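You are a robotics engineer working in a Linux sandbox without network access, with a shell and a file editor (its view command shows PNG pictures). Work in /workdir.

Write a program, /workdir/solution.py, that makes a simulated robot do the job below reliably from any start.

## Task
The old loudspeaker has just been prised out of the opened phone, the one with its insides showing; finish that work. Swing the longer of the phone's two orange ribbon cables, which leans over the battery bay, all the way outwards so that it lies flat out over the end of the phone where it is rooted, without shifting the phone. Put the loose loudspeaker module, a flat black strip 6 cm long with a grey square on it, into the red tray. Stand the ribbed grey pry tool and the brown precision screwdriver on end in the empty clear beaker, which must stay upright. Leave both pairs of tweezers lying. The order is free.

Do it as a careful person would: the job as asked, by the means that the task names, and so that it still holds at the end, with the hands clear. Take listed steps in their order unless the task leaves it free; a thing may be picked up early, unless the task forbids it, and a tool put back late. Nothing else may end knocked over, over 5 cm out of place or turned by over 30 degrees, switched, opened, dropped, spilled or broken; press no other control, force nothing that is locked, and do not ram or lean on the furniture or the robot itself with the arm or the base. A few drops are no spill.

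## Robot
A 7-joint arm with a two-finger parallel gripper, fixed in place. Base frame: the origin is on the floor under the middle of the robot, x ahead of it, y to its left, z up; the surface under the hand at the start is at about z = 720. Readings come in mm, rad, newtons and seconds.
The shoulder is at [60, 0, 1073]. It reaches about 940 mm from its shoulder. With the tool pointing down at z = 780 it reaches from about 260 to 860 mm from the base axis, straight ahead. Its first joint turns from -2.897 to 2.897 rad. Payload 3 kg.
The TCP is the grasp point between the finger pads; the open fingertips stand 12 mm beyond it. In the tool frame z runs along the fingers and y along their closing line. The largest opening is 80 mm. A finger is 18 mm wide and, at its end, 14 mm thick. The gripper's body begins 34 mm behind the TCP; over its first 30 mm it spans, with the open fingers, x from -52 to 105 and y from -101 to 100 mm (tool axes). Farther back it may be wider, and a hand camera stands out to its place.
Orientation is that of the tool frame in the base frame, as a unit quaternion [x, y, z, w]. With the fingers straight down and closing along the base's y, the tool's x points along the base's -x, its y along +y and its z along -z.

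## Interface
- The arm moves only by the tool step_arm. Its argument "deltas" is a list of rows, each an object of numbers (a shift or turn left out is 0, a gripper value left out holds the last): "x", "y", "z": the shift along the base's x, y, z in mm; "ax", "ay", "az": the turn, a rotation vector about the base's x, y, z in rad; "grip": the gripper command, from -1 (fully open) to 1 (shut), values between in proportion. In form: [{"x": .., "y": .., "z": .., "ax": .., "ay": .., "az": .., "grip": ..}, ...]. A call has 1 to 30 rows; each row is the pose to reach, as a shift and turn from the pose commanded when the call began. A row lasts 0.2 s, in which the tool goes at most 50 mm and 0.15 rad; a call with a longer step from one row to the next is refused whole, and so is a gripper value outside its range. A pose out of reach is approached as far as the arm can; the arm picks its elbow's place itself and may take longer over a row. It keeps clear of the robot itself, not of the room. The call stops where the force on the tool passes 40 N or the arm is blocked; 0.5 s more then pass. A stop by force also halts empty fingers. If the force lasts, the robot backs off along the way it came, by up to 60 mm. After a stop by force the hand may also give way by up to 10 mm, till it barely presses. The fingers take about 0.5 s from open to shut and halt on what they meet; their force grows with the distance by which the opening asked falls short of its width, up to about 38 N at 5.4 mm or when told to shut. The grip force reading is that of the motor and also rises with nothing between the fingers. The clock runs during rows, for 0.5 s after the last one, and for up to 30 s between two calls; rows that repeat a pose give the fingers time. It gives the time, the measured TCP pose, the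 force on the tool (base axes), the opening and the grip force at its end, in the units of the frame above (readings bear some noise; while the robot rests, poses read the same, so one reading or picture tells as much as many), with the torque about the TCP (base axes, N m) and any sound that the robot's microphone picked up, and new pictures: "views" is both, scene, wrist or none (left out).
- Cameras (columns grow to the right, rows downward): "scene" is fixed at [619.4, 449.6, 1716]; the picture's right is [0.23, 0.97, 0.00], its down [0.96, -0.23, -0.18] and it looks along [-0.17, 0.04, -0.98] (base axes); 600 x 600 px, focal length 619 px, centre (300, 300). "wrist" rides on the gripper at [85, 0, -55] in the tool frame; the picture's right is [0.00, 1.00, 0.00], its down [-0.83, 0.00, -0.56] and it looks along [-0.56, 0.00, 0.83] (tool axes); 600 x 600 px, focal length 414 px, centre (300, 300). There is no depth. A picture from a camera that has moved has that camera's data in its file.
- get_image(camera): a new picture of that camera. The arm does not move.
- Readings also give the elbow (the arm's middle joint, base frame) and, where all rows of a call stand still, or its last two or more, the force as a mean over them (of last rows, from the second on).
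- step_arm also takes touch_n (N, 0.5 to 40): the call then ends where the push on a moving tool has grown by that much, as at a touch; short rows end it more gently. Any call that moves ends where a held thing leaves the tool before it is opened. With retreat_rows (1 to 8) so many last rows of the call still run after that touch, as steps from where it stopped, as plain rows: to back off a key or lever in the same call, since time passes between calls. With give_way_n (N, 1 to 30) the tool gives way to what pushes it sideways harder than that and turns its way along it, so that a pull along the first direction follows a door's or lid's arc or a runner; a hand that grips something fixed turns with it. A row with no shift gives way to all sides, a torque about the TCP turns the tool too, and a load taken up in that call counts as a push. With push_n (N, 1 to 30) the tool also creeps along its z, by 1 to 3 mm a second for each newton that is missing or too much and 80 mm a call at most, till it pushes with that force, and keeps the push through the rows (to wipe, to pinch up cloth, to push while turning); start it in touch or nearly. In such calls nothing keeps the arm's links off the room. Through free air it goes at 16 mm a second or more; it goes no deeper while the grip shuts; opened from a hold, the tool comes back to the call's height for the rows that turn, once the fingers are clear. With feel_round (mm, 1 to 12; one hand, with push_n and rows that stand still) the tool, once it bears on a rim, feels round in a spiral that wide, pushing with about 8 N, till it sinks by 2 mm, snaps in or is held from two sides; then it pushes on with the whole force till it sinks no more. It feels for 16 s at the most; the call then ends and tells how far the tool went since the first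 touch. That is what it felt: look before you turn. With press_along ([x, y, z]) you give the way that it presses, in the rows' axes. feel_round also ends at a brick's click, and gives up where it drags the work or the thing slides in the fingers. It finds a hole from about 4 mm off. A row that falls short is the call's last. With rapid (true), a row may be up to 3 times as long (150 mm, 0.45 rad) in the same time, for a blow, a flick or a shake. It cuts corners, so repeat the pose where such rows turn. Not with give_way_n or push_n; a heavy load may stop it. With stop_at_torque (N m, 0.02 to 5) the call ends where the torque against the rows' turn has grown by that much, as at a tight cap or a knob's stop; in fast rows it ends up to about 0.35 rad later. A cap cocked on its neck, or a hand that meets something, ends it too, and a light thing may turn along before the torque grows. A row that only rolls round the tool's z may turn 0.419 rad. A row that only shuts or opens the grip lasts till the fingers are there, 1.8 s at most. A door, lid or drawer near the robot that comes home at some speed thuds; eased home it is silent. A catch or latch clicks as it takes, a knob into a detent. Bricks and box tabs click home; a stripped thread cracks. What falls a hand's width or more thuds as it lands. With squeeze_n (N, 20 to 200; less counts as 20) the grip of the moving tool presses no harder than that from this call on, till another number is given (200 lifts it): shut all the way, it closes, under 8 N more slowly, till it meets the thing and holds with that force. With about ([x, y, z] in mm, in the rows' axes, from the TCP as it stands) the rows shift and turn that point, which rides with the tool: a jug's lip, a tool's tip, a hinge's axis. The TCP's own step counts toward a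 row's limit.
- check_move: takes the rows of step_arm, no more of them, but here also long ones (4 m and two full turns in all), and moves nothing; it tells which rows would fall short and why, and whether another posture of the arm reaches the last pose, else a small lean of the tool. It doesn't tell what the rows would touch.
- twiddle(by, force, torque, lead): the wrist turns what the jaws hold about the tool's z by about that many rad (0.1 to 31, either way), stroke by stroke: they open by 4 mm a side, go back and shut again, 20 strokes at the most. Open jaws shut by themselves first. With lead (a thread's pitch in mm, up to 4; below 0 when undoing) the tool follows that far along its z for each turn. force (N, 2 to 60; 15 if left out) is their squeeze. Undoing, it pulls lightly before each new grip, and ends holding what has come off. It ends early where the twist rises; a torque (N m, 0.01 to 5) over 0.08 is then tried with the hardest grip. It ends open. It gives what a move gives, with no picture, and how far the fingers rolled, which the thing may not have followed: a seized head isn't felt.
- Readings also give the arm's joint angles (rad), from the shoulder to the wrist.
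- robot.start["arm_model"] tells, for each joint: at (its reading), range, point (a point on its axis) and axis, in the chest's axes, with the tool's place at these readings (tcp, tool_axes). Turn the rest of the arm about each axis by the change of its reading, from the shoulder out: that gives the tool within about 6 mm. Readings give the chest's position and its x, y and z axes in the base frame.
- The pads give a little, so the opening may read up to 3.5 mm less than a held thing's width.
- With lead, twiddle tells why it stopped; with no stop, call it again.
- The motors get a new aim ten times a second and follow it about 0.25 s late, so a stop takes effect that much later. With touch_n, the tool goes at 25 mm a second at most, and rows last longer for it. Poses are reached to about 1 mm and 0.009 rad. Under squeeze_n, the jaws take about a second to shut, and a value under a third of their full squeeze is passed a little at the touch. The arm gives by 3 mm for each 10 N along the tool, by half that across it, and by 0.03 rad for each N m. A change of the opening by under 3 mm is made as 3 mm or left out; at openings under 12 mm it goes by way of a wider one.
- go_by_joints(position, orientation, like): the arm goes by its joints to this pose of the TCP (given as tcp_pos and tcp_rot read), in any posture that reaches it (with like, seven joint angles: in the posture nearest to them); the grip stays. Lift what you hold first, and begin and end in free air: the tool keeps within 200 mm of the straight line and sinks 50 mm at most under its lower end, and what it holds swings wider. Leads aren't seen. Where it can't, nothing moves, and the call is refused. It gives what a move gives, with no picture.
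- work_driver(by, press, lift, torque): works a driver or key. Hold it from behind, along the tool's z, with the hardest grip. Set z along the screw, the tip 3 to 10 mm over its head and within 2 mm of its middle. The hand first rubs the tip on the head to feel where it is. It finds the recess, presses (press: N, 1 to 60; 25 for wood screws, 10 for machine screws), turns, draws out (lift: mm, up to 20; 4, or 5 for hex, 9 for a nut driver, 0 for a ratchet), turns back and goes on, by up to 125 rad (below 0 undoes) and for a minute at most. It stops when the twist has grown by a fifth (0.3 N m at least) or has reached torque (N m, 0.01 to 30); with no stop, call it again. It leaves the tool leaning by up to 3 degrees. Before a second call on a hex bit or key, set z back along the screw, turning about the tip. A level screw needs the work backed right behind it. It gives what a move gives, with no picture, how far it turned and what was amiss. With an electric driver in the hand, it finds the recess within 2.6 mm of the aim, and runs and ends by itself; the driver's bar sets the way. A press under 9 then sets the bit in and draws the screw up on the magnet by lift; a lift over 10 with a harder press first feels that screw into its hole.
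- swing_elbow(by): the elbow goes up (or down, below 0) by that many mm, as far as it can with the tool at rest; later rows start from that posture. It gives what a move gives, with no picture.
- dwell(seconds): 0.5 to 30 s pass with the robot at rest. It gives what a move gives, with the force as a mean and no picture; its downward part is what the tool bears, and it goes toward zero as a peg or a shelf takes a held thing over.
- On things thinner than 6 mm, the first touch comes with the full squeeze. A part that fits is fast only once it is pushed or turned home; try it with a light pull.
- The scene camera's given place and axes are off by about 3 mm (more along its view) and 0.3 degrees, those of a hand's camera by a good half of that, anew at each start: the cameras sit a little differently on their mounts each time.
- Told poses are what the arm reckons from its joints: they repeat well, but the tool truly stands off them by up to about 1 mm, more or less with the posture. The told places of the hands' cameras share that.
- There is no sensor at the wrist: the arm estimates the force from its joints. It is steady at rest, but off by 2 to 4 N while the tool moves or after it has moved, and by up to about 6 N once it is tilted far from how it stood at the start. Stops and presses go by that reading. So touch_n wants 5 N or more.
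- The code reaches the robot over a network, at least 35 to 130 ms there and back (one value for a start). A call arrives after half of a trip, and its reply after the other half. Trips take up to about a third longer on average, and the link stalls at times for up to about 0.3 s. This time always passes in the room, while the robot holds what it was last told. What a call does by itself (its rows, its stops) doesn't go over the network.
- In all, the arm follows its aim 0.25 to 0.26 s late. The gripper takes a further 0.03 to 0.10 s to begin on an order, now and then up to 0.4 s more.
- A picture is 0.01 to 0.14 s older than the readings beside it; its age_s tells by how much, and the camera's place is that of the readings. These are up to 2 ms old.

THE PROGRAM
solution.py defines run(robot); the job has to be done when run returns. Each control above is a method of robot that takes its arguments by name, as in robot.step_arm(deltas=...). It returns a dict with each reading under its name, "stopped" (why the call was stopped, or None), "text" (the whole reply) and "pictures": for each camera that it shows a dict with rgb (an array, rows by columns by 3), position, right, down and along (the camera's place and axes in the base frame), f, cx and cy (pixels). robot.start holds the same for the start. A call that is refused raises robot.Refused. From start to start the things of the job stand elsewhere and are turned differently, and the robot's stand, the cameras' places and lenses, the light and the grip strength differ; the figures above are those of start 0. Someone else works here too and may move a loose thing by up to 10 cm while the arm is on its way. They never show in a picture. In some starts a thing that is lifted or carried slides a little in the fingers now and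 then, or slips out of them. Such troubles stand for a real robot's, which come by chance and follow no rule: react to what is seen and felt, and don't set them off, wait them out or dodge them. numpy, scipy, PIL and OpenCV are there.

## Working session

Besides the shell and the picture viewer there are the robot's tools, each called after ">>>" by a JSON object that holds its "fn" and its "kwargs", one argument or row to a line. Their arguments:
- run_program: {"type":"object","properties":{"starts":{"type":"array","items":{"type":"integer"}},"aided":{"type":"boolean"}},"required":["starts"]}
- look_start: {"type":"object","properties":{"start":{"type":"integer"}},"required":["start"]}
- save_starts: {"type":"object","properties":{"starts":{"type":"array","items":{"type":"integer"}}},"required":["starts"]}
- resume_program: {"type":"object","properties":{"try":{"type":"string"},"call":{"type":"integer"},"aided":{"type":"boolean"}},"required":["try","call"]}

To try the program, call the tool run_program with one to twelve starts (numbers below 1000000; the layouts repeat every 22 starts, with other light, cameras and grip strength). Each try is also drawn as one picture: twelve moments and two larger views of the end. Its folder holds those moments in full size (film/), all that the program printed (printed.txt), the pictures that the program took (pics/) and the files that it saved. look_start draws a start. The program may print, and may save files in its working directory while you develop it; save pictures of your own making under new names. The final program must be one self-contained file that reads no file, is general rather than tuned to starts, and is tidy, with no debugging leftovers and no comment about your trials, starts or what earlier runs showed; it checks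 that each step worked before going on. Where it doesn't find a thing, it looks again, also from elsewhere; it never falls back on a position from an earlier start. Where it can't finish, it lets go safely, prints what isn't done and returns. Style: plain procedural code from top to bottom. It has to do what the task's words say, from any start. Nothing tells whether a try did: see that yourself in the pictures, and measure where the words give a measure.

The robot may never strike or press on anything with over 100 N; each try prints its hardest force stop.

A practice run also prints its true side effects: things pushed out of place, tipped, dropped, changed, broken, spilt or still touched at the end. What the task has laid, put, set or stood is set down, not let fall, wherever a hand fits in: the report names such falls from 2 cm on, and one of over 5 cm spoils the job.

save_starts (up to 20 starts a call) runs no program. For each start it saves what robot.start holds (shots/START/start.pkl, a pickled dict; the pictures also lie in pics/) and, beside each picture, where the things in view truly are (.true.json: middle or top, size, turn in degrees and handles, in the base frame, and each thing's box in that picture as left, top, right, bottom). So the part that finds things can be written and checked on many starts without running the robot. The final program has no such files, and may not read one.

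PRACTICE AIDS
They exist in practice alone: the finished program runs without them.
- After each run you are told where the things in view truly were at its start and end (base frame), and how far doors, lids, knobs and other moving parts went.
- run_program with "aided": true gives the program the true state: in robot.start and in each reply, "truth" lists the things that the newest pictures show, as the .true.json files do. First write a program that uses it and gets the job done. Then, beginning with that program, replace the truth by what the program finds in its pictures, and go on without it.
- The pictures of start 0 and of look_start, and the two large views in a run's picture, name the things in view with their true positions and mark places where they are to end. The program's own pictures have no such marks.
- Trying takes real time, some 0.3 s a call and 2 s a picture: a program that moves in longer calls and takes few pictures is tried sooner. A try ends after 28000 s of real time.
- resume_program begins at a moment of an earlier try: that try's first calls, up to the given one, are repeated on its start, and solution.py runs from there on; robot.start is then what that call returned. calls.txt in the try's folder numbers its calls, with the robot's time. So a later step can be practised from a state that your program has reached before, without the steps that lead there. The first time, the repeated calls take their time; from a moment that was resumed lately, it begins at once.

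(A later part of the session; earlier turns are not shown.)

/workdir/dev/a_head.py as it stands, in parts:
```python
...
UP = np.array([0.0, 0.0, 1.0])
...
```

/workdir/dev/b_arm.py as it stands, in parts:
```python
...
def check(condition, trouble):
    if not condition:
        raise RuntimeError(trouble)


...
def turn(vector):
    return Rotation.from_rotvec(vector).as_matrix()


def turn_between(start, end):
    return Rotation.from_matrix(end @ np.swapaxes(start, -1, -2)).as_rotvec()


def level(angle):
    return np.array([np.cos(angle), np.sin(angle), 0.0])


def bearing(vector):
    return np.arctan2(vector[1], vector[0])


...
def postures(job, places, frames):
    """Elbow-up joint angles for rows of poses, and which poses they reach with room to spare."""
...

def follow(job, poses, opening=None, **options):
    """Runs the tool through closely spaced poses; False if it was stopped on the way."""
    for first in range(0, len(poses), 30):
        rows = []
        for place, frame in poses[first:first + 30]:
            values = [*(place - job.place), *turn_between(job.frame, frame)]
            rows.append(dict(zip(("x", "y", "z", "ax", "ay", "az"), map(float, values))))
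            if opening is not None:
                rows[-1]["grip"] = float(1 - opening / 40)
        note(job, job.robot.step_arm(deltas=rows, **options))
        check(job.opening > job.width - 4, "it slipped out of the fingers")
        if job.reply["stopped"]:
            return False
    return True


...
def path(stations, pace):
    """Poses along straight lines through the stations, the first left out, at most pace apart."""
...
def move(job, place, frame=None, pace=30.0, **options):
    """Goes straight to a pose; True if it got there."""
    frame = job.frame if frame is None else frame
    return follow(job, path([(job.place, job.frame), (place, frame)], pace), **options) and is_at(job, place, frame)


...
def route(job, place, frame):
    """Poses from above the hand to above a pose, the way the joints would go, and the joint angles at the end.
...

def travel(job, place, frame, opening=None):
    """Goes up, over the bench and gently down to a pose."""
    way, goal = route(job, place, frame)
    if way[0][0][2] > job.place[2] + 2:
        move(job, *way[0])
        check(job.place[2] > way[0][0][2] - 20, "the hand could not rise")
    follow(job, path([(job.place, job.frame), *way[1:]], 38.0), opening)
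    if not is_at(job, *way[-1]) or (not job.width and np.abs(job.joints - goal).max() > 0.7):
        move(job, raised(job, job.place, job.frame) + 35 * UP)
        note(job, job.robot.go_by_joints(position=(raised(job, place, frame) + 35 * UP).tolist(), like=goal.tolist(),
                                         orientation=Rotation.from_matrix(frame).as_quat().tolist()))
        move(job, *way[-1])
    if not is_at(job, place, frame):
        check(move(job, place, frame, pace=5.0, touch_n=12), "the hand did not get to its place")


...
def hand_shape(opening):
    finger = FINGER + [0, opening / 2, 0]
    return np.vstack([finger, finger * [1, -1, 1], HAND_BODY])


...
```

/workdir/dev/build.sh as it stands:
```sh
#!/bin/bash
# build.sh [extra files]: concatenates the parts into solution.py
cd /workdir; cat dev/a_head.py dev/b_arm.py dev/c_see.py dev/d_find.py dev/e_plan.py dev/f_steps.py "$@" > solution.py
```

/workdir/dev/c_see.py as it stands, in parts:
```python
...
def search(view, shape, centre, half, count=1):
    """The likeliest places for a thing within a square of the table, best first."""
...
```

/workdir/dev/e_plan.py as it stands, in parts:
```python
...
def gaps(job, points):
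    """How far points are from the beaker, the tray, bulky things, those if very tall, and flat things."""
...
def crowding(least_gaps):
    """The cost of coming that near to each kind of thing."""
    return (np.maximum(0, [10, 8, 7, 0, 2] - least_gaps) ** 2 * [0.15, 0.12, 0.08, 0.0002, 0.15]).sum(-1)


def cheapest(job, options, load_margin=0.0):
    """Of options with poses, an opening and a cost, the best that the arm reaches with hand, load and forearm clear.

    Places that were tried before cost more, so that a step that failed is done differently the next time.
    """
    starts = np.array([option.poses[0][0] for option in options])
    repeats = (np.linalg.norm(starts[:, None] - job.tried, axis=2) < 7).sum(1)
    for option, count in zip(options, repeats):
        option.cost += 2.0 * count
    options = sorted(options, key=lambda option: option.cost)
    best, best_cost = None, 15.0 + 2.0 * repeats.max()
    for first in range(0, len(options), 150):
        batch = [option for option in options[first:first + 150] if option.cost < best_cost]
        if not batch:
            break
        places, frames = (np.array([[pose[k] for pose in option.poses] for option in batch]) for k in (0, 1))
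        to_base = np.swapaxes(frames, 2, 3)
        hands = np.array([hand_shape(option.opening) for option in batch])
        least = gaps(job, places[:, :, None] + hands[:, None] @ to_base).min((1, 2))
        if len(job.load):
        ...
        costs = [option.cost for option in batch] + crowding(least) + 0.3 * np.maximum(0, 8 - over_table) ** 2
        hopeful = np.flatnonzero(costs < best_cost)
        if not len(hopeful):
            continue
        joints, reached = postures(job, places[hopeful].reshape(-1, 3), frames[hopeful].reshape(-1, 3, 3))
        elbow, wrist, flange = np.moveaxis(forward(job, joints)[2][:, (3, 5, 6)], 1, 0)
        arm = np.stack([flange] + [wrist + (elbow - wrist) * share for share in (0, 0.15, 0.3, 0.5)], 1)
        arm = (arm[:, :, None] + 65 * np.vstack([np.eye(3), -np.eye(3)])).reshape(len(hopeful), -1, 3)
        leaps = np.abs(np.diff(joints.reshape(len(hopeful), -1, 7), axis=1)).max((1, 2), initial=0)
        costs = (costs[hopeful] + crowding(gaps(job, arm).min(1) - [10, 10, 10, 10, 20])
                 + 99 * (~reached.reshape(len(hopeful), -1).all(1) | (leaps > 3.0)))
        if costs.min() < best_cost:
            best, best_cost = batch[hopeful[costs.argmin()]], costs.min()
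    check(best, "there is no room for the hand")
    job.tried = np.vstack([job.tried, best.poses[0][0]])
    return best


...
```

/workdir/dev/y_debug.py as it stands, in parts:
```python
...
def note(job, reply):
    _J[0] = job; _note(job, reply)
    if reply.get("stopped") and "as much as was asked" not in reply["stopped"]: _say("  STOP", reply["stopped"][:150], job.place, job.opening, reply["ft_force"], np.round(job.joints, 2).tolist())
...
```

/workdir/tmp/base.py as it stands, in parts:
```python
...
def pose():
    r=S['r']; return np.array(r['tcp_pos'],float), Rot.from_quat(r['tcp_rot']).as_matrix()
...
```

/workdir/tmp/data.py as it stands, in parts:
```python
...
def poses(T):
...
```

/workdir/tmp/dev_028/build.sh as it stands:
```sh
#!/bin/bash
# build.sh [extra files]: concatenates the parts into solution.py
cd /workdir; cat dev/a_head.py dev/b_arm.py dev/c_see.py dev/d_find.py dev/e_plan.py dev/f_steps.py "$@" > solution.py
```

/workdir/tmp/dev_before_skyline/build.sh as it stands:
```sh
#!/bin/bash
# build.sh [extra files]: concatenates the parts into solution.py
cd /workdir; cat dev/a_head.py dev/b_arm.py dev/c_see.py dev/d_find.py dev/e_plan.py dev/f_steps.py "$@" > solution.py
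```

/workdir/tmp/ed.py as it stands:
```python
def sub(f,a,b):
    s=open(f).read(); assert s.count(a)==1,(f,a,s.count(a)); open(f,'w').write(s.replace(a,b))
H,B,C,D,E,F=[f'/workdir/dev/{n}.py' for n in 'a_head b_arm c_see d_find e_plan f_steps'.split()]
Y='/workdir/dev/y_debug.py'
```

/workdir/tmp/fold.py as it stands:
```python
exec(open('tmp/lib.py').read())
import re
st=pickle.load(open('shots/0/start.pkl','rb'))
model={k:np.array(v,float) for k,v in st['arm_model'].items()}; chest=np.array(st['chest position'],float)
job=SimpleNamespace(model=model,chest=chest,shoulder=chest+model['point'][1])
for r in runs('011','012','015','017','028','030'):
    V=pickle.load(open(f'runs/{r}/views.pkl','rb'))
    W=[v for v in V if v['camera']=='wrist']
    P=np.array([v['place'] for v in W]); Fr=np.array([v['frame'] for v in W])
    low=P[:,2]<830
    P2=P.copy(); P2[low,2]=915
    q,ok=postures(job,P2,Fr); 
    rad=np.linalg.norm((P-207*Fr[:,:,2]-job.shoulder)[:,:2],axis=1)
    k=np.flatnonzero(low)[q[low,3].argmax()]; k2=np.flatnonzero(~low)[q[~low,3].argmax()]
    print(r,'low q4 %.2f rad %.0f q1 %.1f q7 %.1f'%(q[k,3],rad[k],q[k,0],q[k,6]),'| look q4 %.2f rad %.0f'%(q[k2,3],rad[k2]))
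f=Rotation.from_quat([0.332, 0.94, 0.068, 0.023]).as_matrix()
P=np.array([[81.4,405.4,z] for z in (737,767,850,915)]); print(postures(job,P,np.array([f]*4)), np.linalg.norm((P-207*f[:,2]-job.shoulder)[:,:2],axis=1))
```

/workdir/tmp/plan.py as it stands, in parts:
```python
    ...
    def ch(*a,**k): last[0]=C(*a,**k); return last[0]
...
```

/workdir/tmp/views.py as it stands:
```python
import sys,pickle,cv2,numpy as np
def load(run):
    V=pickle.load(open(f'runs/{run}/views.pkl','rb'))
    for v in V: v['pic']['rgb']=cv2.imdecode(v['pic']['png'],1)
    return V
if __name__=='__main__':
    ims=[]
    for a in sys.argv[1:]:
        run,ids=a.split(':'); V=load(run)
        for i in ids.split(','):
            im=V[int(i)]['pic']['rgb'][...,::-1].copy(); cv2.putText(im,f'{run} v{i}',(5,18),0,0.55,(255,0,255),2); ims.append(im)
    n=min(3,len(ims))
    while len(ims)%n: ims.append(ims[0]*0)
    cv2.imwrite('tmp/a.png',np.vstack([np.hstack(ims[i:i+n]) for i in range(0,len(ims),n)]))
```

```bash
cd /workdir && cat > tmp/planstat.py <<'EOF'
import re,glob,numpy as np
exec(open('tmp/lib.py').read())
rows=[]
for r in sorted(glob.glob('runs/0[12]*_start*/log.txt')):
    for l in open(r):
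        m=re.search(r'plan ([\d.]+) \[([^\]]*)\] z \[([^\]]*)\] roll (\S+) \[([^\]]*)\] (.*)',l)
        if m:
            g=np.array(m[2].split(),float); z=np.array(m[3].split(),float)/100; p=np.array(m[5].split(),float)
            kind='sweep' if 'hand' in m[6] else 'beaker' if 'drop' in m[6] else 'grasp' if 'final' in m[6] else 'lay'
            w=p-207*z-[60,0,1073]
            rows.append((r.split('/')[1],kind,float(m[1]),g,np.hypot(*w[:2]),z,p))
print(len(rows))
for k,name in ((0,'beaker'),(1,'tray'),(2,'bulky')):
    print(name)
    for x in sorted(rows,key=lambda x:x[3][k])[:10]: print('  ',*x)
print('radius')
for x in sorted(rows,key=lambda x:x[4])[:25]: print('  ',*x)
EOF
python3 tmp/planstat.py; python3 tmp/fold.py | tail -8
```

```text
734
beaker
   012_start5 grasp 14.2 [ 2.2  9.4 64.1 64.1  7. ] 569.423910983724 [ 0.64  0.   -0.77] [462.  501.6 735. ]
   010_start5 grasp 14.2 [ 2.9  4.1 61.8 61.8  1.7] 584.3483977902224 [ 0.5   0.   -0.87] [463.1 501.7 734.9]
   015_start25 grasp 15.0 [  3.4  83.2   0.9 -15.2   2.8] 771.8125399991892 [ 0.51 -0.5  -0.7 ] [542.7 569.9 737.8]
   017_start49 grasp 9.4 [ 5.1  5.1 60.1 60.1  1.7] 581.9806611907306 [ 0.5   0.   -0.87] [462.5 499.3 734.9]
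   010_start4 beaker 7.1 [ 5.2 85.5 71.4 11.2 99. ] 772.8985465117657 [-0.42  0.42 -0.8 ] [625.5 501.3 830.8]
   017_start47 beaker 6.9 [ 5.3 99.  66.5 32.6 99. ] 795.3257200040748 [ 0.51 -0.3  -0.8 ] [628.1 584.9 830.8]
   017_start48 beaker 6.9 [ 5.3 99.  42.8  9.  99. ] 786.8405790882929 [ 0.3  -0.51 -0.81] [630.7 494.8 831.3]
   028_start61 beaker 6.8 [ 5.3 99.  51.2 10.6 99. ] 776.0156226520185 [ 0.57 -0.15 -0.81] [655.7 580.5 831.8]
   015_start25 beaker 9.2 [ 5.4 71.6 99.  99.  99. ] 766.591106196778 [-0.13  0.5  -0.85] [622.8 593.3 833.5]
   010_start8 beaker 6.6 [ 5.6 77.3 99.  99.  99. ] 792.5830147057153 [-0.42  0.42 -0.81] [640.3 514.7 831. ]
tray
   015_start28 grasp 4.7 [18.1  2.9 84.4 81.4 24.7] 768.5424767701523 [-0.07  0.25 -0.97] [679.2 486.6 733.9]
   011_start14 grasp 7.2 [ 7.2  3.  99.  99.  35.4] 630.4662925168958 [-0.02  0.26 -0.97] [485.1 515.6 733.9]
   015_start25 grasp 4.7 [79.4  3.5 74.7 60.  39.5] 737.2587791271121 [-0.15 -0.31 -0.94] [640.3 347.9 737.3]
   010_start5 grasp 14.2 [ 2.9  4.1 61.8 61.8  1.7] 584.3483977902224 [ 0.5   0.   -0.87] [463.1 501.7 734.9]
   012_start12 lay 1.3 [99.   4.7 28.6 28.5 99. ] 639.457783829394 [ 0.01  0.34 -0.94] [682.9 223.6 738.3]
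   012_start9 grasp 1.2 [99.   5.1 99.  99.  42. ] 723.3378532884892 [ 0.  0. -1.] [ 713.4 -310.3  735. ]
   017_start49 grasp 9.4 [ 5.1  5.1 60.1 60.1  1.7] 581.9806611907306 [ 0.5   0.   -0.87] [462.5 499.3 734.9]
   017_start45 lay 0.3 [99.   6.3 37.2 37.2 99. ] 523.9661729539417 [ 0.1  -0.14 -0.99] [ 575.1 -202.5  736.7]
   015_start25 grasp 4.3 [12.1  6.6 99.  99.  31.1] 708.7952317136452 [ 0.07 -0.06 -1.  ] [553.3 510.2 734.1]
   017_start51 grasp 0.4 [99.   6.7 99.  88.8 42.7] 754.6610497435255 [ 0.  0. -1.] [781.3 221.9 735. ]
bulky
   015_start24 grasp 13.5 [ 24.4  99.   -3.5 -50.3   8.7] 658.1053262966346 [ 0.06  0.13 -0.99] [488.  537.2 735. ]
   015_start25 grasp 15.0 [  3.4  83.2   0.9 -15.2   2.8] 771.8125399991892 [ 0.51 -0.5  -0.7 ] [542.7 569.9 737.8]
   028_start58 grasp 7.0 [ 99.   99.    1.5 -20.   10.6] 761.1474522062069 [ 0.02  0.14 -0.99] [315.  747.6 735. ]
   017_start40 grasp 6.2 [ 71.6  99.    2.5 -10.    3. ] 780.5128761269733 [ 0.19  0.11 -0.98] [523.6 677.9 736.4]
   028_start57 lay 2.9 [99.  99.   2.5 -7.5  3. ] 472.93687031146135 [ 0.14  0.01 -0.99] [325.7 411.5 735.4]
   028_start62 grasp 5.5 [ 32.8  99.    3.1 -12.5   1.5] 792.253840634427 [ 0.02  0.14 -0.99] [513.6 681.4 735. ]
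   028_start57 grasp 5.4 [ 87.7  99.    3.5 -17.5   1.5] 658.4807863559877 [ 0.02  0.14 -0.99] [424.2 580.3 735. ]
   017_start42 grasp 5.2 [ 99.   99.    4.  -12.5   1.5] 499.46224011430536 [-0.01  0.16 -0.99] [129.  527.5 735.7]
   017_start45 grasp 5.2 [ 70.6  99.    4.  -14.1   1.5] 641.9237357350171 [ 0.11  0.08 -0.99] [698.4 198.4 735. ]
   010_start7 grasp 5.2 [ 99.   99.    4.1 -20.    1.5] 677.6496193461634 [-0.07  0.15 -0.99] [354.8 634.  735.7]
radius
   012_start9 grasp 0.1 [99.  99.  48.4 44.5 10.6] 301.3217630706418 [ 0.44  0.55 -0.71] [451.4 138.4 734.9]
   017_start45 lay 1.2 [99.  40.7 17.7 -2.5  3.5] 329.15471164788147 [ 0.23 -0.03 -0.97] [434.8  29.7 737.6]
   010_start5 grasp 0.1 [99.  75.2 16.  -2.5  1.5] 329.50294505512386 [-0.24  0.66 -0.71] [261.4 350.  734.9]
   012_start20 grasp 0.1 [99.  99.  99.  99.   4.8] 351.91925338065835 [-0.55  0.44 -0.71] [116.9 398.8 734.9]
   010_start8 grasp 0.1 [99.  99.  99.  97.6 13.7] 354.1886109123217 [-0.07  0.7  -0.71] [297.4 393.9 734.9]
   017_start51 grasp 0.1 [99.  99.  99.  99.   1.5] 354.4462210265473 [-0.08  0.7  -0.71] [269.5 417.9 734.9]
   010_start7 lay 1.2 [99.  99.  24.1 15.  12.9] 356.0725122780471 [ 0.18  0.14 -0.97] [284.9 331.6 736.5]
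   017_start47 grasp 0.1 [ 99.   99.    7.5 -10.   13.7] 359.30655449073015 [-0.07  0.7  -0.71] [310.  388.1 734.9]
   017_start46 grasp 0.5 [99. 99. 99. 99.  9.] 363.5351476817613 [-0.08  0.7  -0.71] [283.5 417.9 736. ]
   011_start10 grasp 2.5 [99.  99.  99.  97.5 -1.7] 366.90188824807103 [-0.08  0.7  -0.71] [281.6 424.  734.9]
   017_start45 grasp 0.6 [99.  46.6 16.1  2.5  1.5] 371.08033227321545 [ 0.13  0.69 -0.71] [434.5  12.9 736. ]
   010_start7 grasp 0.6 [99.  99.  21.9 15.   1.5] 377.00262280254765 [-0.4   0.58 -0.71] [296.  321.3 736. ]
   012_start5 lay 0.9 [99.  91.5 75.  75.  12. ] 381.15527597030587 [ 0.64  0.   -0.77] [296.1 366.8 735.2]
   028_start58 grasp 3.9 [99.  87.9 52.7 49.2 -1.5] 386.87427272952647 [-0.25  0.66 -0.71] [225.7 456.6 734.9]
   017_start49 lay 0.9 [99.  92.2 85.  85.   1.6] 388.8794414725469 [ 0.5   0.   -0.87] [297.4 365.1 735. ]
   010_start5 lay 0.9 [99.  90.3 75.  75.   2.1] 389.4125062193047 [ 0.5   0.   -0.87] [298.4 365.3 735.1]
   028_start57 grasp 2.7 [99.  99.   8.5 -2.5 -1.5] 390.6470766561552 [-0.06  0.57 -0.82] [329.7 388.2 735. ]
   011_start14 grasp 2.1 [99.  86.3 37.7 32.6  8. ] 391.0840090057378 [-0.28  0.65 -0.71] [222.9 457.3 734.9]
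   028_start58 grasp 0.1 [99.  88.5 51.8 48.3  8.1] 391.7481571111726 [-0.27  0.65 -0.71] [223.8 458.9 734.9]
   010_start5 grasp 0.9 [99.  51.  46.1 31.3 -0.2] 394.5646415988133 [-0.24  0.6  -0.77] [281.4 410.9 735. ]
   012_start12 grasp 0.1 [99. 99. 99. 99. 11.] 395.22666028495604 [-0.31  0.63 -0.71] [294.2 389.6 734.9]
   015_start23 grasp 0.1 [99.  93.9 99.  99.   5.1] 396.20574150307317 [ 0.4   0.58 -0.71] [537.7 152.2 734.9]
   015_start26 grasp 0.1 [99.  99.  99.  99.  13.7] 402.9844309647707 [-0.08  0.7  -0.71] [296.4 458.6 734.9]
   015_start23 grasp 0.1 [99. 99. 99. 99.  8.] 405.7798867612835 [ 0.43  0.56 -0.71] [551.6 166.7 734.9]
   028_start58 grasp 0.1 [99.  49.8  7.9 -7.5  1.5] 408.697079632336 [-0.44  0.55 -0.71] [253.9 406.8 734.9]
028_start62 low q4 2.16 rad 516 q1 0.6 q7 1.1 | look q4 2.81 rad 364
028_start63 low q4 2.33 rad 466 q1 0.7 q7 1.0 | look q4 2.07 rad 585
030_start103 low q4 2.76 rad 332 q1 0.2 q7 0.8 | look q4 2.76 rad 379
030_start108 low q4 2.78 rad 346 q1 1.3 q7 0.9 | look q4 2.55 rad 449
(array([[ 1.77,  0.49, -0.11,  2.67,  0.39, -0.12,  1.96],
       [ 1.89,  0.38, -0.23,  2.7 ,  0.43, -0.04,  1.94],
       [ 2.74,  0.19, -1.1 ,  2.76,  0.39,  0.2 ,  1.96],
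       [ 0.58, -0.31,  1.05,  2.76,  0.39,  0.45,  1.96]]), array([ True,  True, False,  True])) [381.99 381.99 381.99 381.99]
```

```bash
cd /workdir && for r in 031 032 033; do echo == $r; cut -c1-600 runs/${r}_start108/printed.txt | head -24; done; cat dev/z_probe.py; grep -h STOP runs/0*/log.txt | cut -c1-120 | sed 's/[0-9.-]\+/N/g' | sort | uniq -c | sort -rn | head
```

```text
== 031
{'tcp_pos': [81.4, 405.4, 767.0], 'tcp_rot': [0.332, 0.94, 0.068, 0.023], 'joint angles': [1.958, 0.394, -0.243, 2.676, 0.681, -0.019, 1.735], 'opening': 20.7, 'elbow': [5.1, 188.9, 1334.1], 'stopped': None}
clock: 298.2
tcp_pos: [81.4, 405.4, 767.0]
tcp_rot: [0.332, 0.94, 0.068, 0.023]
ft_force: [-0.9, -1.3, -1.8]
wrist_torque: [0.26, -0.13, -0.01]
opening: 20.7
grasp_force: 0.1
joint angles: [1.958, 0.394, -0.243, 2.676, 0.681, -0.019, 1.735]
elbow: [5.1, 188.9, 1334.1]
joints allow a turn about the tool's z of: [0.524, -6.283]
chest position: [0.1, -0.0, 1073.0]
chest axes: [[1.0, 0.0, 0.0], [0.0, 1.0, 0.0], [0.0, 0.0, 1.0]]
30 every row is in reach
60 every row is in reach
100 would fall short: row 1 (row 1: joint 1, 7 at its end (1 is at the shoulder); short by 14.0 mm and 0.0 rad; another posture of the arm reaches the last pose)
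150 would fall short: row 1 (row 1: joint 1, 7 at its end (1 is at the shoulder); short by 64.0 mm and 0.0 rad; another posture of the arm reaches the last pose)
200 would fall short: row 1 (row 1: joint 1, 7 at its end (1 is at the shoulder); short by 114.0 mm and 0.0 rad; another posture of the arm reaches the last pose)
[81.6, 405.1, 826.7] [0.332, 0.941, 0.067, 0.023] [2.505, 0.225, -0.836, 2.751, 0.457, 0.152, 1.92] [-4.0, 122.8, 1369.1] None
[82.3, 405.6, 852.0] [0.332, 0.941, 0.067, 0.023] [2.848, 0.148, -1.237, 2.775, 0.216, 0.216, 2.093] [12.1, 95.9, 1381.9] None
[82.2, 405.7, 852.0] [0.332, 0.941, 0.067, 0.023] [2.848, 0.148, -1.236, 2.773, 0.218, 0.216, 2.091] [12.1, 95.9, 1381.9] None
[81.8, 406.8, 853.0] [0.332, 0.941, 0.067, 0.023] [2.861, 0.148, -1.248, 2.772, 0.218, 0.222, 2.091] [12.1, 94.9, 1382.1] None
== 032
rise 299.4 [81.5, 405.0, 851.4] [0.332, 0.941, 0.067, 0.023] [2.848, 0.15, -1.232, 2.775, 0.229, 0.215, 2.084] [11.1, 96.0, 1381.0] None
swing 300.2 [81.8, 405.3, 851.4] [0.332, 0.941, 0.067, 0.023] [2.847, 0.152, -1.23, 2.775, 0.23, 0.215, 2.082] [11.1, 96.0, 1381.0] None
clock: 300.2
tcp_pos: [81.8, 405.3, 851.4]
tcp_rot: [0.332, 0.941, 0.067, 0.023]
ft_force: [-1.9, 0.7, -3.5]
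wrist_torque: [0.02, -0.23, 0.03]
opening: 20.7
grasp_force: 0.1
joint angles: [2.847, 0.15
rise 301.0 [81.5, 406.3, 852.4] [0.332, 0.941, 0.067, 0.023] [2.857, 0.15, -1.241, 2.772, 0.225, 0.22, 2.087] [11.1, 96.0, 1381.0] None
sink 302.0 [82.6, 407.1, 792.0] [0.332, 0.941, 0.068, 0.023] [2.258, 0.349, -0.524, 2.683, 0.794, 0.087, 1.66] [-19.0, 161.1, 1346.2] None
refused it found no way there; nothing moved
== 033
0 0 0  row 4, 5, 6 (row 4: joint 1, 7 at its end (1 is at the sh | 0 0 -0.7  row 3, 4, 5, 6 (row 3: joint 1, 7 at its end (1 is at the | 0 0 0.7 OK
0 60 0  row 5, 6 (row 5: joint 1, 7 at its end (1 is at the shoul | 0 60 -0.7  row 3, 4, 5, 6 (row 3: the arm would meet the robot's bod | 0 60 0.7 OK
0 120 0 OK | 0 120 -0.7  row 3, 4, 5, 6 (row 3: the arm would meet the robot's bod | 0 120 0.7 OK
0.3 0 0  row 4, 5, 6 (row 4: joint 1 at its end (1 is at the shoul | 0.3 0 -0.7  row 4, 5, 6 (row 4: joint 1, 7 at its end (1 is at the sh | 0.3 0 0.7  row 5, 6 (row 5: joint 1 at its end (1 is at the shoulder
0.3 60 0  row 6 (row 6: joint 1, 7 at its end (1 is at the shoulder | 0.3 60 -0.7  row 5, 6 (row 5: joint 1, 7 at its end (1 is at the shoul | 0.3 60 0.7 OK
0.3 120 0 OK | 0.3 120 -0.7  row 4, 5, 6 (row 4: the arm would meet the robot's body;  | 0.3 120 0.7 OK
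-0.3 0 0  row 4, 5, 6 (row 4: joint 1, 7 at its end (1 is at the sh | -0.3 0 -0.7  row 3, 4, 5, 6 (row 3: joint 7 at its end (1 is at the sh | -0.3 0 0.7 OK
-0.3 60 0 OK | -0.3 60 -0.7  row 2, 3, 4, 5, 6 (row 2: the arm would meet the robot's  | -0.3 60 0.7 OK
-0.3 120 0 OK | -0.3 120 -0.7  row 2, 3, 4, 5, 6 (row 2: the arm would meet the robot's  | -0.3 120 0.7 OK
['stopped', 'text', 'every row is in reach', 'pictures']
rise 300.8 [81.9, 405.9, 851.8] [0.332, 0.941, 0.067, 0.023] [2.845, 0.152, -1.229, 2.772, 0.227, 0.216, 2.086] [11.0, 95.8, 1381.1] None
0 0 0  row 1, 2, 3, 4, 5, 6 (row 1: joint 1, 7 at its end (1 is  | 0 0 -0.7  row 1, 2, 3, 4, 5, 6 (row 1: joint 1, 7 at its end (1 is  | 0 0 0.7  row 1, 2, 3, 4, 5, 6 (row 1: joint 1, 7 at its end (1 is 
0 60 0  row 1, 2, 3, 4, 5, 6 (row 1: joint 1, 7 at its end (1 is  | 0 60 -0.7  row 1, 2, 3, 4, 5, 6 (row 1: joint 1, 7 at its end (1 is  | 0 60 0.7 OK
0 120 0 OK | 0 120 -0.7  row 1, 2, 3, 4, 5, 6 (row 1: joint 1, 7 at its end (1 is  | 0 120 0.7 OK
0.3 0 0  row 1, 2, 3, 4, 5, 6 (row 1: joint 1, 7 at its end (1 is  | 0.3 0 -0.7  row 1, 2, 3, 4, 5, 6 (row 1: joint 1, 7 at its end (1 is  | 0.3 0 0.7  row 1, 2, 3, 4, 5, 6 (row 1: joint 1, 7 at its end (1 is 
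0.3 60 0  row 1, 2, 3, 4, 5, 6 (row 1: joint 1, 7 at its end (1 is  | 0.3 60 -0.7  row 1, 2, 3, 4, 5, 6 (row 1: joint 1, 7 at its end (1 is  | 0.3 60 0.7  row 4 (row 4: joint 1, 7 at its end (1 is at the shoulder
0.3 120 0 OK | 0.3 120 -0.7  row 2, 3, 4, 5, 6 (row 2: joint 1, 7 at its end (1 is at  | 0.3 120 0.7 OK
-0.3 0 0  row 1, 2, 3, 4, 5, 6 (row 1: joint 1, 7 at its end (1 is  | -0.3 0 -0.7  row 1, 2, 3, 4, 5, 6 (row 1: joint 1, 7 at its end (1 is  | -0.3 0 0.7  row 1, 2 (row 1: joint 1, 7 at its end (1 is at the shoul
-0.3 60 0  row 1, 2, 3 (row 1: joint 1, 7 at its end (1 is at the sh | -0.3 60 -0.7  row 1, 2, 3, 4, 5, 6 (row 1: joint 1, 7 at its end (1 is  | -0.3 60 0.7 OK
-0.3 120 0 OK | -0.3 120 -0.7  row 1, 2, 3, 4, 5, 6 (row 1: joint 1, 7 at its end (1 is  | -0.3 120 0.7 OK
['stopped', 'text', 'every row is in reach', 'pictures']
out 303.2 [83.2, 420.4, 860.8] [0.332, 0.941, 0.067, 0.023] [2.852, 0.155, -1.248, 2.73, 0.215, 0.26, 2.089] [11.0, 95.8, 1381.1] None

def T(r,n): return next((t for t in r['truth'] if t['name']==n),None)
def run(robot):
    model = {key: np.array(value, float) for key, value in robot.start["arm_model"].items()}
    chest = np.array(robot.start["chest position"], float)
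    job = SimpleNamespace(robot=robot, model=model, chest=chest, shoulder=chest + model["point"][1], load=np.zeros((0, 3)), width=0.0)
    note(job, robot.start)
    np.set_printoptions(precision=1,suppress=True)
    t=T(robot.start,'ribbed pry tool'); pry=SimpleNamespace(place=np.array(t['centre'])*[1,1,0]+TABLE*UP,heading=np.radians(t['yaw']))
    t=T(robot.start,'precision screwdriver'); a=np.radians(t['yaw']+180); dr=SimpleNamespace(place=np.array(t['centre'])*[1,1,0]+TABLE*UP-5*level(a),heading=a)
    rim=pry.place+turn(UP*pry.heading)@[-112,-20,0]
    f=hand_axes(dr.heading+np.pi if np.cos(dr.heading+np.pi-0.78-bearing(rim))>-0.3 else dr.heading)
    h=bearing(-f[:,0]); sgn=np.sign(hand_axes(h,0,0.1)[:,2]@level(dr.heading-np.pi/2))
    for roll in (0.24,0.2,0.17):
        fr=hand_axes(h,0,sgn*roll); p=grasp_pose(dr.place-33*level(dr.heading),fr,18,7.3)[0]
        travel(job,p+50*UP,fr,18.0)
        print('roll',roll,'over',lower(job,p,4),job.reply['stopped'],job.reply['ft_force'],job.reply['wrist_torque'],job.opening)
        move(job,job.place+0.4*UP); z=job.place[2]; grip(job,0); print(' opening',job.opening,job.reply['grasp_force'])
        move(job,job.place+30*UP,pace=5); r=robot.get_image(camera='wrist'); print(' up',job.opening,T(r,'precision screwdriver'))
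        lower(job,np.array([*job.place[:2],z]),2); let_go(job,18)
        r=robot.get_image(camera='wrist'); print(' ',T(r,'precision screwdriver')['centre'],job.reply['clock'])
     19   N   STOP stopped in row N: the held thing left the tool; the commanded pose is now the measured one [N N N
      3   N   STOP stopped in row N: the held thing left the tool; the commanded pose is now the measured one [N N  N
      3    N   STOP stopped in row N: the held thing left the tool; the commanded pose is now the measured one [N N N
      2   N   STOP stopped in row N: the held thing left the tool; the commanded pose is now the measured one [N  N N
      2   N   STOP stopped in row N: the force on the tool passed its limit at N N (the readings are from after the stop); th
      1   N   STOP stopped in row N: the held thing left the tool; the commanded pose is now the measured one [ N N  
      1   N   STOP stopped in row N: the held thing left the tool; the commanded pose is now the measured one [ N N 
```

```bash
cd /workdir && cat > tmp/e1.py <<'EOF'
exec(open('/workdir/tmp/ed.py').read())
sub(B,'''def follow(job, poses, opening=None, **options):
    """Runs the tool through closely spaced poses; False if it was stopped on the way."""
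    for first in range(0, len(poses), 30):
        rows = []
        for place, frame in poses[first:first + 30]:
            values = [*(place - job.place), *turn_between(job.frame, frame)]
            rows.append(dict(zip(("x", "y", "z", "ax", "ay", "az"), map(float, values))))
            if opening is not None:
                rows[-1]["grip"] = float(1 - opening / 40)
        note(job, job.robot.step_arm(deltas=rows, **options))
''','''def rows_for(job, poses, opening=None):
    rows = []
    for place, frame in poses:
        values = [*(place - job.place), *turn_between(job.frame, frame)]
        rows.append(dict(zip(("x", "y", "z", "ax", "ay", "az"), map(float, values))))
        if opening is not None:
            rows[-1]["grip"] = float(1 - opening / 40)
    return rows


def follow(job, poses, opening=None, **options):
    """Runs the tool through closely spaced poses; False if it was stopped on the way."""
    for first in range(0, len(poses), 30):
        note(job, job.robot.step_arm(deltas=rows_for(job, poses[first:first + 30], opening), **options))
''')
sub(B,'''def travel(job, place, frame, opening=None):
    """Goes up, over the bench and gently down to a pose."""
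    way, goal = route(job, place, frame)
    if way[0][0][2] > job.place[2] + 2:
        move(job, *way[0])
        check(job.place[2] > way[0][0][2] - 20, "the hand could not rise")
''','''def sidestep(job, place):
    """Where joints at their ends keep the hand from rising to a place, it rises further out or in, and turned."""
    check(not job.reply["stopped"], "the hand is caught")
    outward = level(bearing(place - job.shoulder))
    for shift, spin in product((60, -60, 120, 180), (0, 0.7, -0.7)):
        way = path([(job.place, job.frame), (place + shift * outward, turn(UP * spin) @ job.frame)], 30.0)
        if job.robot.check_move(deltas=rows_for(job, way))["every row is in reach"]:
            follow(job, way)
            if job.place[2] > place[2] - 20:
                return
    raise RuntimeError("the hand could not rise")


def travel(job, place, frame, opening=None):
    """Goes up, over the bench and gently down to a pose."""
    way, goal = route(job, place, frame)
    if way[0][0][2] > job.place[2] + 2:
        move(job, *way[0])
        if job.place[2] < way[0][0][2] - 20:
            sidestep(job, way[0][0])
            way, goal = route(job, place, frame)
''')
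sub(E,'''    """The cost of coming that near to each kind of thing."""
    return (np.maximum(0, [10, 8, 7, 0, 2] - least_gaps) ** 2 * [0.15, 0.12, 0.08, 0.0002, 0.15]).sum(-1)
''','''    """The cost of coming that near to each kind of thing; meeting the beaker or the tray is out of the question."""
    costs = np.maximum(0, [10, 8, 7, 0, 2] - least_gaps) ** 2 * [0.15, 0.12, 0.08, 0.0002, 0.15]
    return costs.sum(-1) + 99 * (least_gaps[..., :2] < (-2, 2)).any(-1)


def strain(job, joints):
    """The cost of postures with the elbow folded tightly or the hand rolled nearly to its end."""
    roll = np.abs(joints[..., 6] - job.model["range"][6].mean())
    return 4 * (np.maximum(0, joints[..., 3] - 2.5) + np.maximum(0, roll - 2.4))
''')
sub(E,'''    Places that were tried before cost more, so that a step that failed is done differently the next time.
''','''    After a failure, places that were tried before cost more, and tighter places are taken into account.
''')
sub(E,'''    best, best_cost = None, 15.0 + 2.0 * repeats.max()
''','''    best, best_cost = None, 15.0 + 2.0 * repeats.max() + 6.0 * job.attempt
''')
sub(E,'''        leaps = np.abs(np.diff(joints.reshape(len(hopeful), -1, 7), axis=1)).max((1, 2), initial=0)
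        costs = (costs[hopeful] + crowding(gaps(job, arm).min(1) - [10, 10, 10, 10, 20])
                 + 99 * (~reached.reshape(len(hopeful), -1).all(1) | (leaps > 3.0)))
''','''        joints = joints.reshape(len(hopeful), -1, 7)
        leaps = np.abs(np.diff(joints, axis=1)).max((1, 2), initial=0)
        costs = (costs[hopeful] + crowding(gaps(job, arm).min(1) - [10, 10, 10, 10, 20]) + strain(job, joints).max(1)
                 + 99 * (~reached.reshape(len(hopeful), -1).all(1) | (leaps > 3.0)))
''')
EOF
python3 tmp/e1.py; cat tmp/plan.py; cat runs/030_start103/log.txt | head -0; sed -n 40,62p runs/029_start103/calls.txt; ls shots
```

```text
import sys,time; sys.path.insert(0,'tmp'); sys.path.insert(0,'.')
from data import *
import solution as S, cv2
from types import SimpleNamespace as NS
np.set_printoptions(precision=0,suppress=True,linewidth=200)
def th(P,k): return NS(place=P[k][0]*[1,1,0]+[0,0,720],heading=P[k][1])
def mk(st,P):
    model={k:np.array(v,float) for k,v in st['arm_model'].items()}; chest=np.array(st['chest position'],float)
    v=S.read_picture(None,st['pictures']['scene'],'scene'); c=v.position+v.along*(S.TABLE-v.position[2])/v.along[2]
    job=NS(model=model,chest=chest,shoulder=chest+model['point'][1],middle=c,load=np.zeros((0,3)),width=0,tried=np.zeros((0,3)),stood={},scene=v,view=v)
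    S.note(job,st)
    sp=S.search(v,S.SPEAKER,th(P,'speaker').place,25)[0]; v.position=v.position+th(P,'speaker').place-sp.place
    job.beaker=th(P,'beaker'); job.tray=th(P,'tray'); job.phone=th(P,'phone'); job.bulky=S.chart_bulky(job)
    return job
def desc(o,t):
    p,f=o.poses[0]; a=S.level(t.heading)
    return 'c%.1f o%.0f u%.0f fw%.2f roll%.2f cam%+d %s g%s'%(o.total,o.opening,(p-t.place)@a,np.arcsin(f[:,2]@a),f[2,1],np.sign(f[:,0]@a+1e-2),'F' if o.final else 'relay',np.minimum(o.least,99)[[0,1,2,4]])
def G(job,shape,t,d):
    o=S.grasps(job,shape,t)
    for x in o: x.cost+=0 if x.final else d
    return S.cheapest(job,o)
def setload(job,shape,t,g):
    u0,u1,v0,v1=S.outline(shape); body=S.block((u0,u1),(v0,v1),(0,2*shape.middle),8)@S.turn(S.UP*t.heading).T
    job.load=(t.place+body-g.poses[0][0])@g.poses[0][1]
if __name__=='__main__':
  for s,st,P in scenes(eval(sys.argv[1])):
    t0=time.time(); job=mk(st,P); out=[]
    C=S.cheapest; last=[None]
    def ch(*a,**k): last[0]=C(*a,**k); return last[0]
    S.cheapest=ch
    try:
        ph=th(P,'phone'); job.flat=S.chart_flat(job,S.PHONE,ph); S.choose_sweep(job,ph); o=last[0]
        out.append('cable c%.1f %s g%s'%(o.total,np.round(o.hand,1).tolist(),np.minimum(o.least,99)[[0,1,2,4]]))
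    except RuntimeError as e: out.append('cable FAIL')
    taken=np.zeros((0,3)); gone=[]
    for k,shape in (('speaker',S.SPEAKER),('driver',S.DRIVER),('pry',S.PRY)):
      try:
        t=th(P,k); job.load=np.zeros((0,3)); job.flat=S.chart_flat(job,shape,t)
        pts=S.grid(t.place,390,1.5); m=job.flat.field<0
        for sh,tt in gone: m&=S.outside(sh,tt,pts)>(4 if sh is S.SPEAKER else 1.5)
        job.flat=S.chart(m,pts); gone.append((shape,t))
        g=G(job,shape,t,3); out.append(k[:3]+' '+desc(g,t)); setload(job,shape,t,g)
        if not g.final:
            o=S.choose_free_spot(job,shape,t,g); d=S.turn_between(g.poses[0][1],o.poses[0][1])[2]
            out.append('  spot c%.1f d%s tw%.1f'%(o.total,S.own_coordinates(th(P,'pry'),o.place)[:2],d))
            t=NS(place=o.place,heading=t.heading+d); job.load=np.zeros((0,3)); g=G(job,shape,t,7); out.append('  '+desc(g,t)); setload(job,shape,t,g)
        job.flat=S.NOTHING
        if k=='speaker': o=S.choose_spot_in_tray(job,t,g); out.append('tray c%.1f g%.0f'%(o.total,o.least[1]))
        else:
            p,f=g.poses[0]; down=S.level(t.heading)@f; foot=(t.place+shape.middle*S.UP-p)@f+S.outline(shape)[1]*down
            o=S.choose_spot_in_beaker(job,foot,down); a=-(o.poses[0][1]@down); a[2]=0; job.stood[k]=np.outer(np.arange(-12,33,4),a/np.linalg.norm(a))
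            out.append('in c%.1f drop%d tilt%.2f g%.0f'%(o.total,o.drop,np.arccos(-o.poses[0][1][2,2]),o.least[0]))
      except RuntimeError as e: out.append(k+' FAIL')
    S.cheapest=C
    print(s,' | '.join(out),'%.0fs'%(time.time()-t0),flush=True)
40 117.9 s step_arm
41 123.3 s step_arm
42 123.3 s get_image
43 124.2 s step_arm
44 126.9 s step_arm
45 128.2 s step_arm
46 129.3 s step_arm
47 130.5 s step_arm
48 132.1 s step_arm
49 133.7 s step_arm
50 137.4 s step_arm
51 137.4 s get_image
52 146.6 s step_arm
53 146.7 s get_image
54 152.0 s step_arm
55 152.1 s get_image
56 160.2 s step_arm
57 165.4 s step_arm
58 165.4 s get_image
59 166.3 s step_arm
60 169.0 s step_arm
61 170.6 s step_arm
62 171.8 s step_arm
0
1
10
11
12
13
14
15
16
17
18
19
2
20
21
22
23
24
25
26
27
28
29
3
30
31
32
33
34
35
36
37
38
39
4
40
46
5
6
7
8
9
```

```bash
cd /workdir && python3 - <<'EOF'
s=open('tmp/plan.py').read()
s=s.replace("stood={},scene=v,view=v)","stood={},scene=v,view=v,attempt=0)")
s=s.replace("def ch(*a,**k): last[0]=C(*a,**k); return last[0]","""def ch(*a,**k):
        o=last[0]=C(*a,**k); o.least=np.min([S.gaps(job,p+S.hand_shape(o.opening)@f.T).min(0) for p,f in o.poses],0)
        q=S.postures(job,*(np.array([p[i] for p in o.poses]) for i in (0,1)))[0]; o.total=o.cost+S.crowding(o.least)+S.strain(job,q).max()
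        if S.strain(job,q).max()>0.3: out.append('[strain %.1f]'%S.strain(job,q).max())
        return o""")
open('tmp/plan.py','w').write(s)
EOF
dev/build.sh; (timeout 550 python3 tmp/plan.py "range(0,11)" > tmp/p1.txt 2>&1 &) ; timeout 550 python3 tmp/plan.py "range(11,22)" > tmp/p2.txt 2>&1; sleep 5; cat tmp/p1.txt tmp/p2.txt
```

```text
Traceback (most recent call last):
  File "/workdir/tmp/plan.py", line 52, in <module>
    if k=='speaker': o=S.choose_spot_in_tray(job,t,g); out.append('tray c%.1f g%.0f'%(o.total,o.least[1]))
                       ~~~~~~~~~~~~~~~~~~~~~^^^^^^^^^
  File "/workdir/solution.py", line 950, in choose_spot_in_tray
    + 0.015 * (raised(job, place, frame, low=True) - place)[2])
               ~~~~~~^^^^^^^^^^^^^^^^^^^^^^^^^^^^^
  File "/workdir/solution.py", line 202, in raised
    return place + UP * max(0.0, ((skyline(job, points) if low else CEILING) - points[:, 2]).max())
                                   ~~~~~~~^^^^^^^^^^^^^
  File "/workdir/solution.py", line 194, in skyline
    unproven = np.linalg.norm((points - job.origin[0])[:, :2], axis=1) > 170
                                        ^^^^^^^^^^
AttributeError: 'types.SimpleNamespace' object has no attribute 'origin'
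Traceback (most recent call last):
  File "/workdir/tmp/plan.py", line 52, in <module>
    if k=='speaker': o=S.choose_spot_in_tray(job,t,g); out.append('tray c%.1f g%.0f'%(o.total,o.least[1]))
                       ~~~~~~~~~~~~~~~~~~~~~^^^^^^^^^
  File "/workdir/solution.py", line 950, in choose_spot_in_tray
    + 0.015 * (raised(job, place, frame, low=True) - place)[2])
               ~~~~~~^^^^^^^^^^^^^^^^^^^^^^^^^^^^^
  File "/workdir/solution.py", line 202, in raised
    return place + UP * max(0.0, ((skyline(job, points) if low else CEILING) - points[:, 2]).max())
                                   ~~~~~~~^^^^^^^^^^^^^
  File "/workdir/solution.py", line 194, in skyline
    unproven = np.linalg.norm((points - job.origin[0])[:, :2], axis=1) > 170
                                        ^^^^^^^^^^
AttributeError: 'types.SimpleNamespace' object has no attribute 'origin'
```

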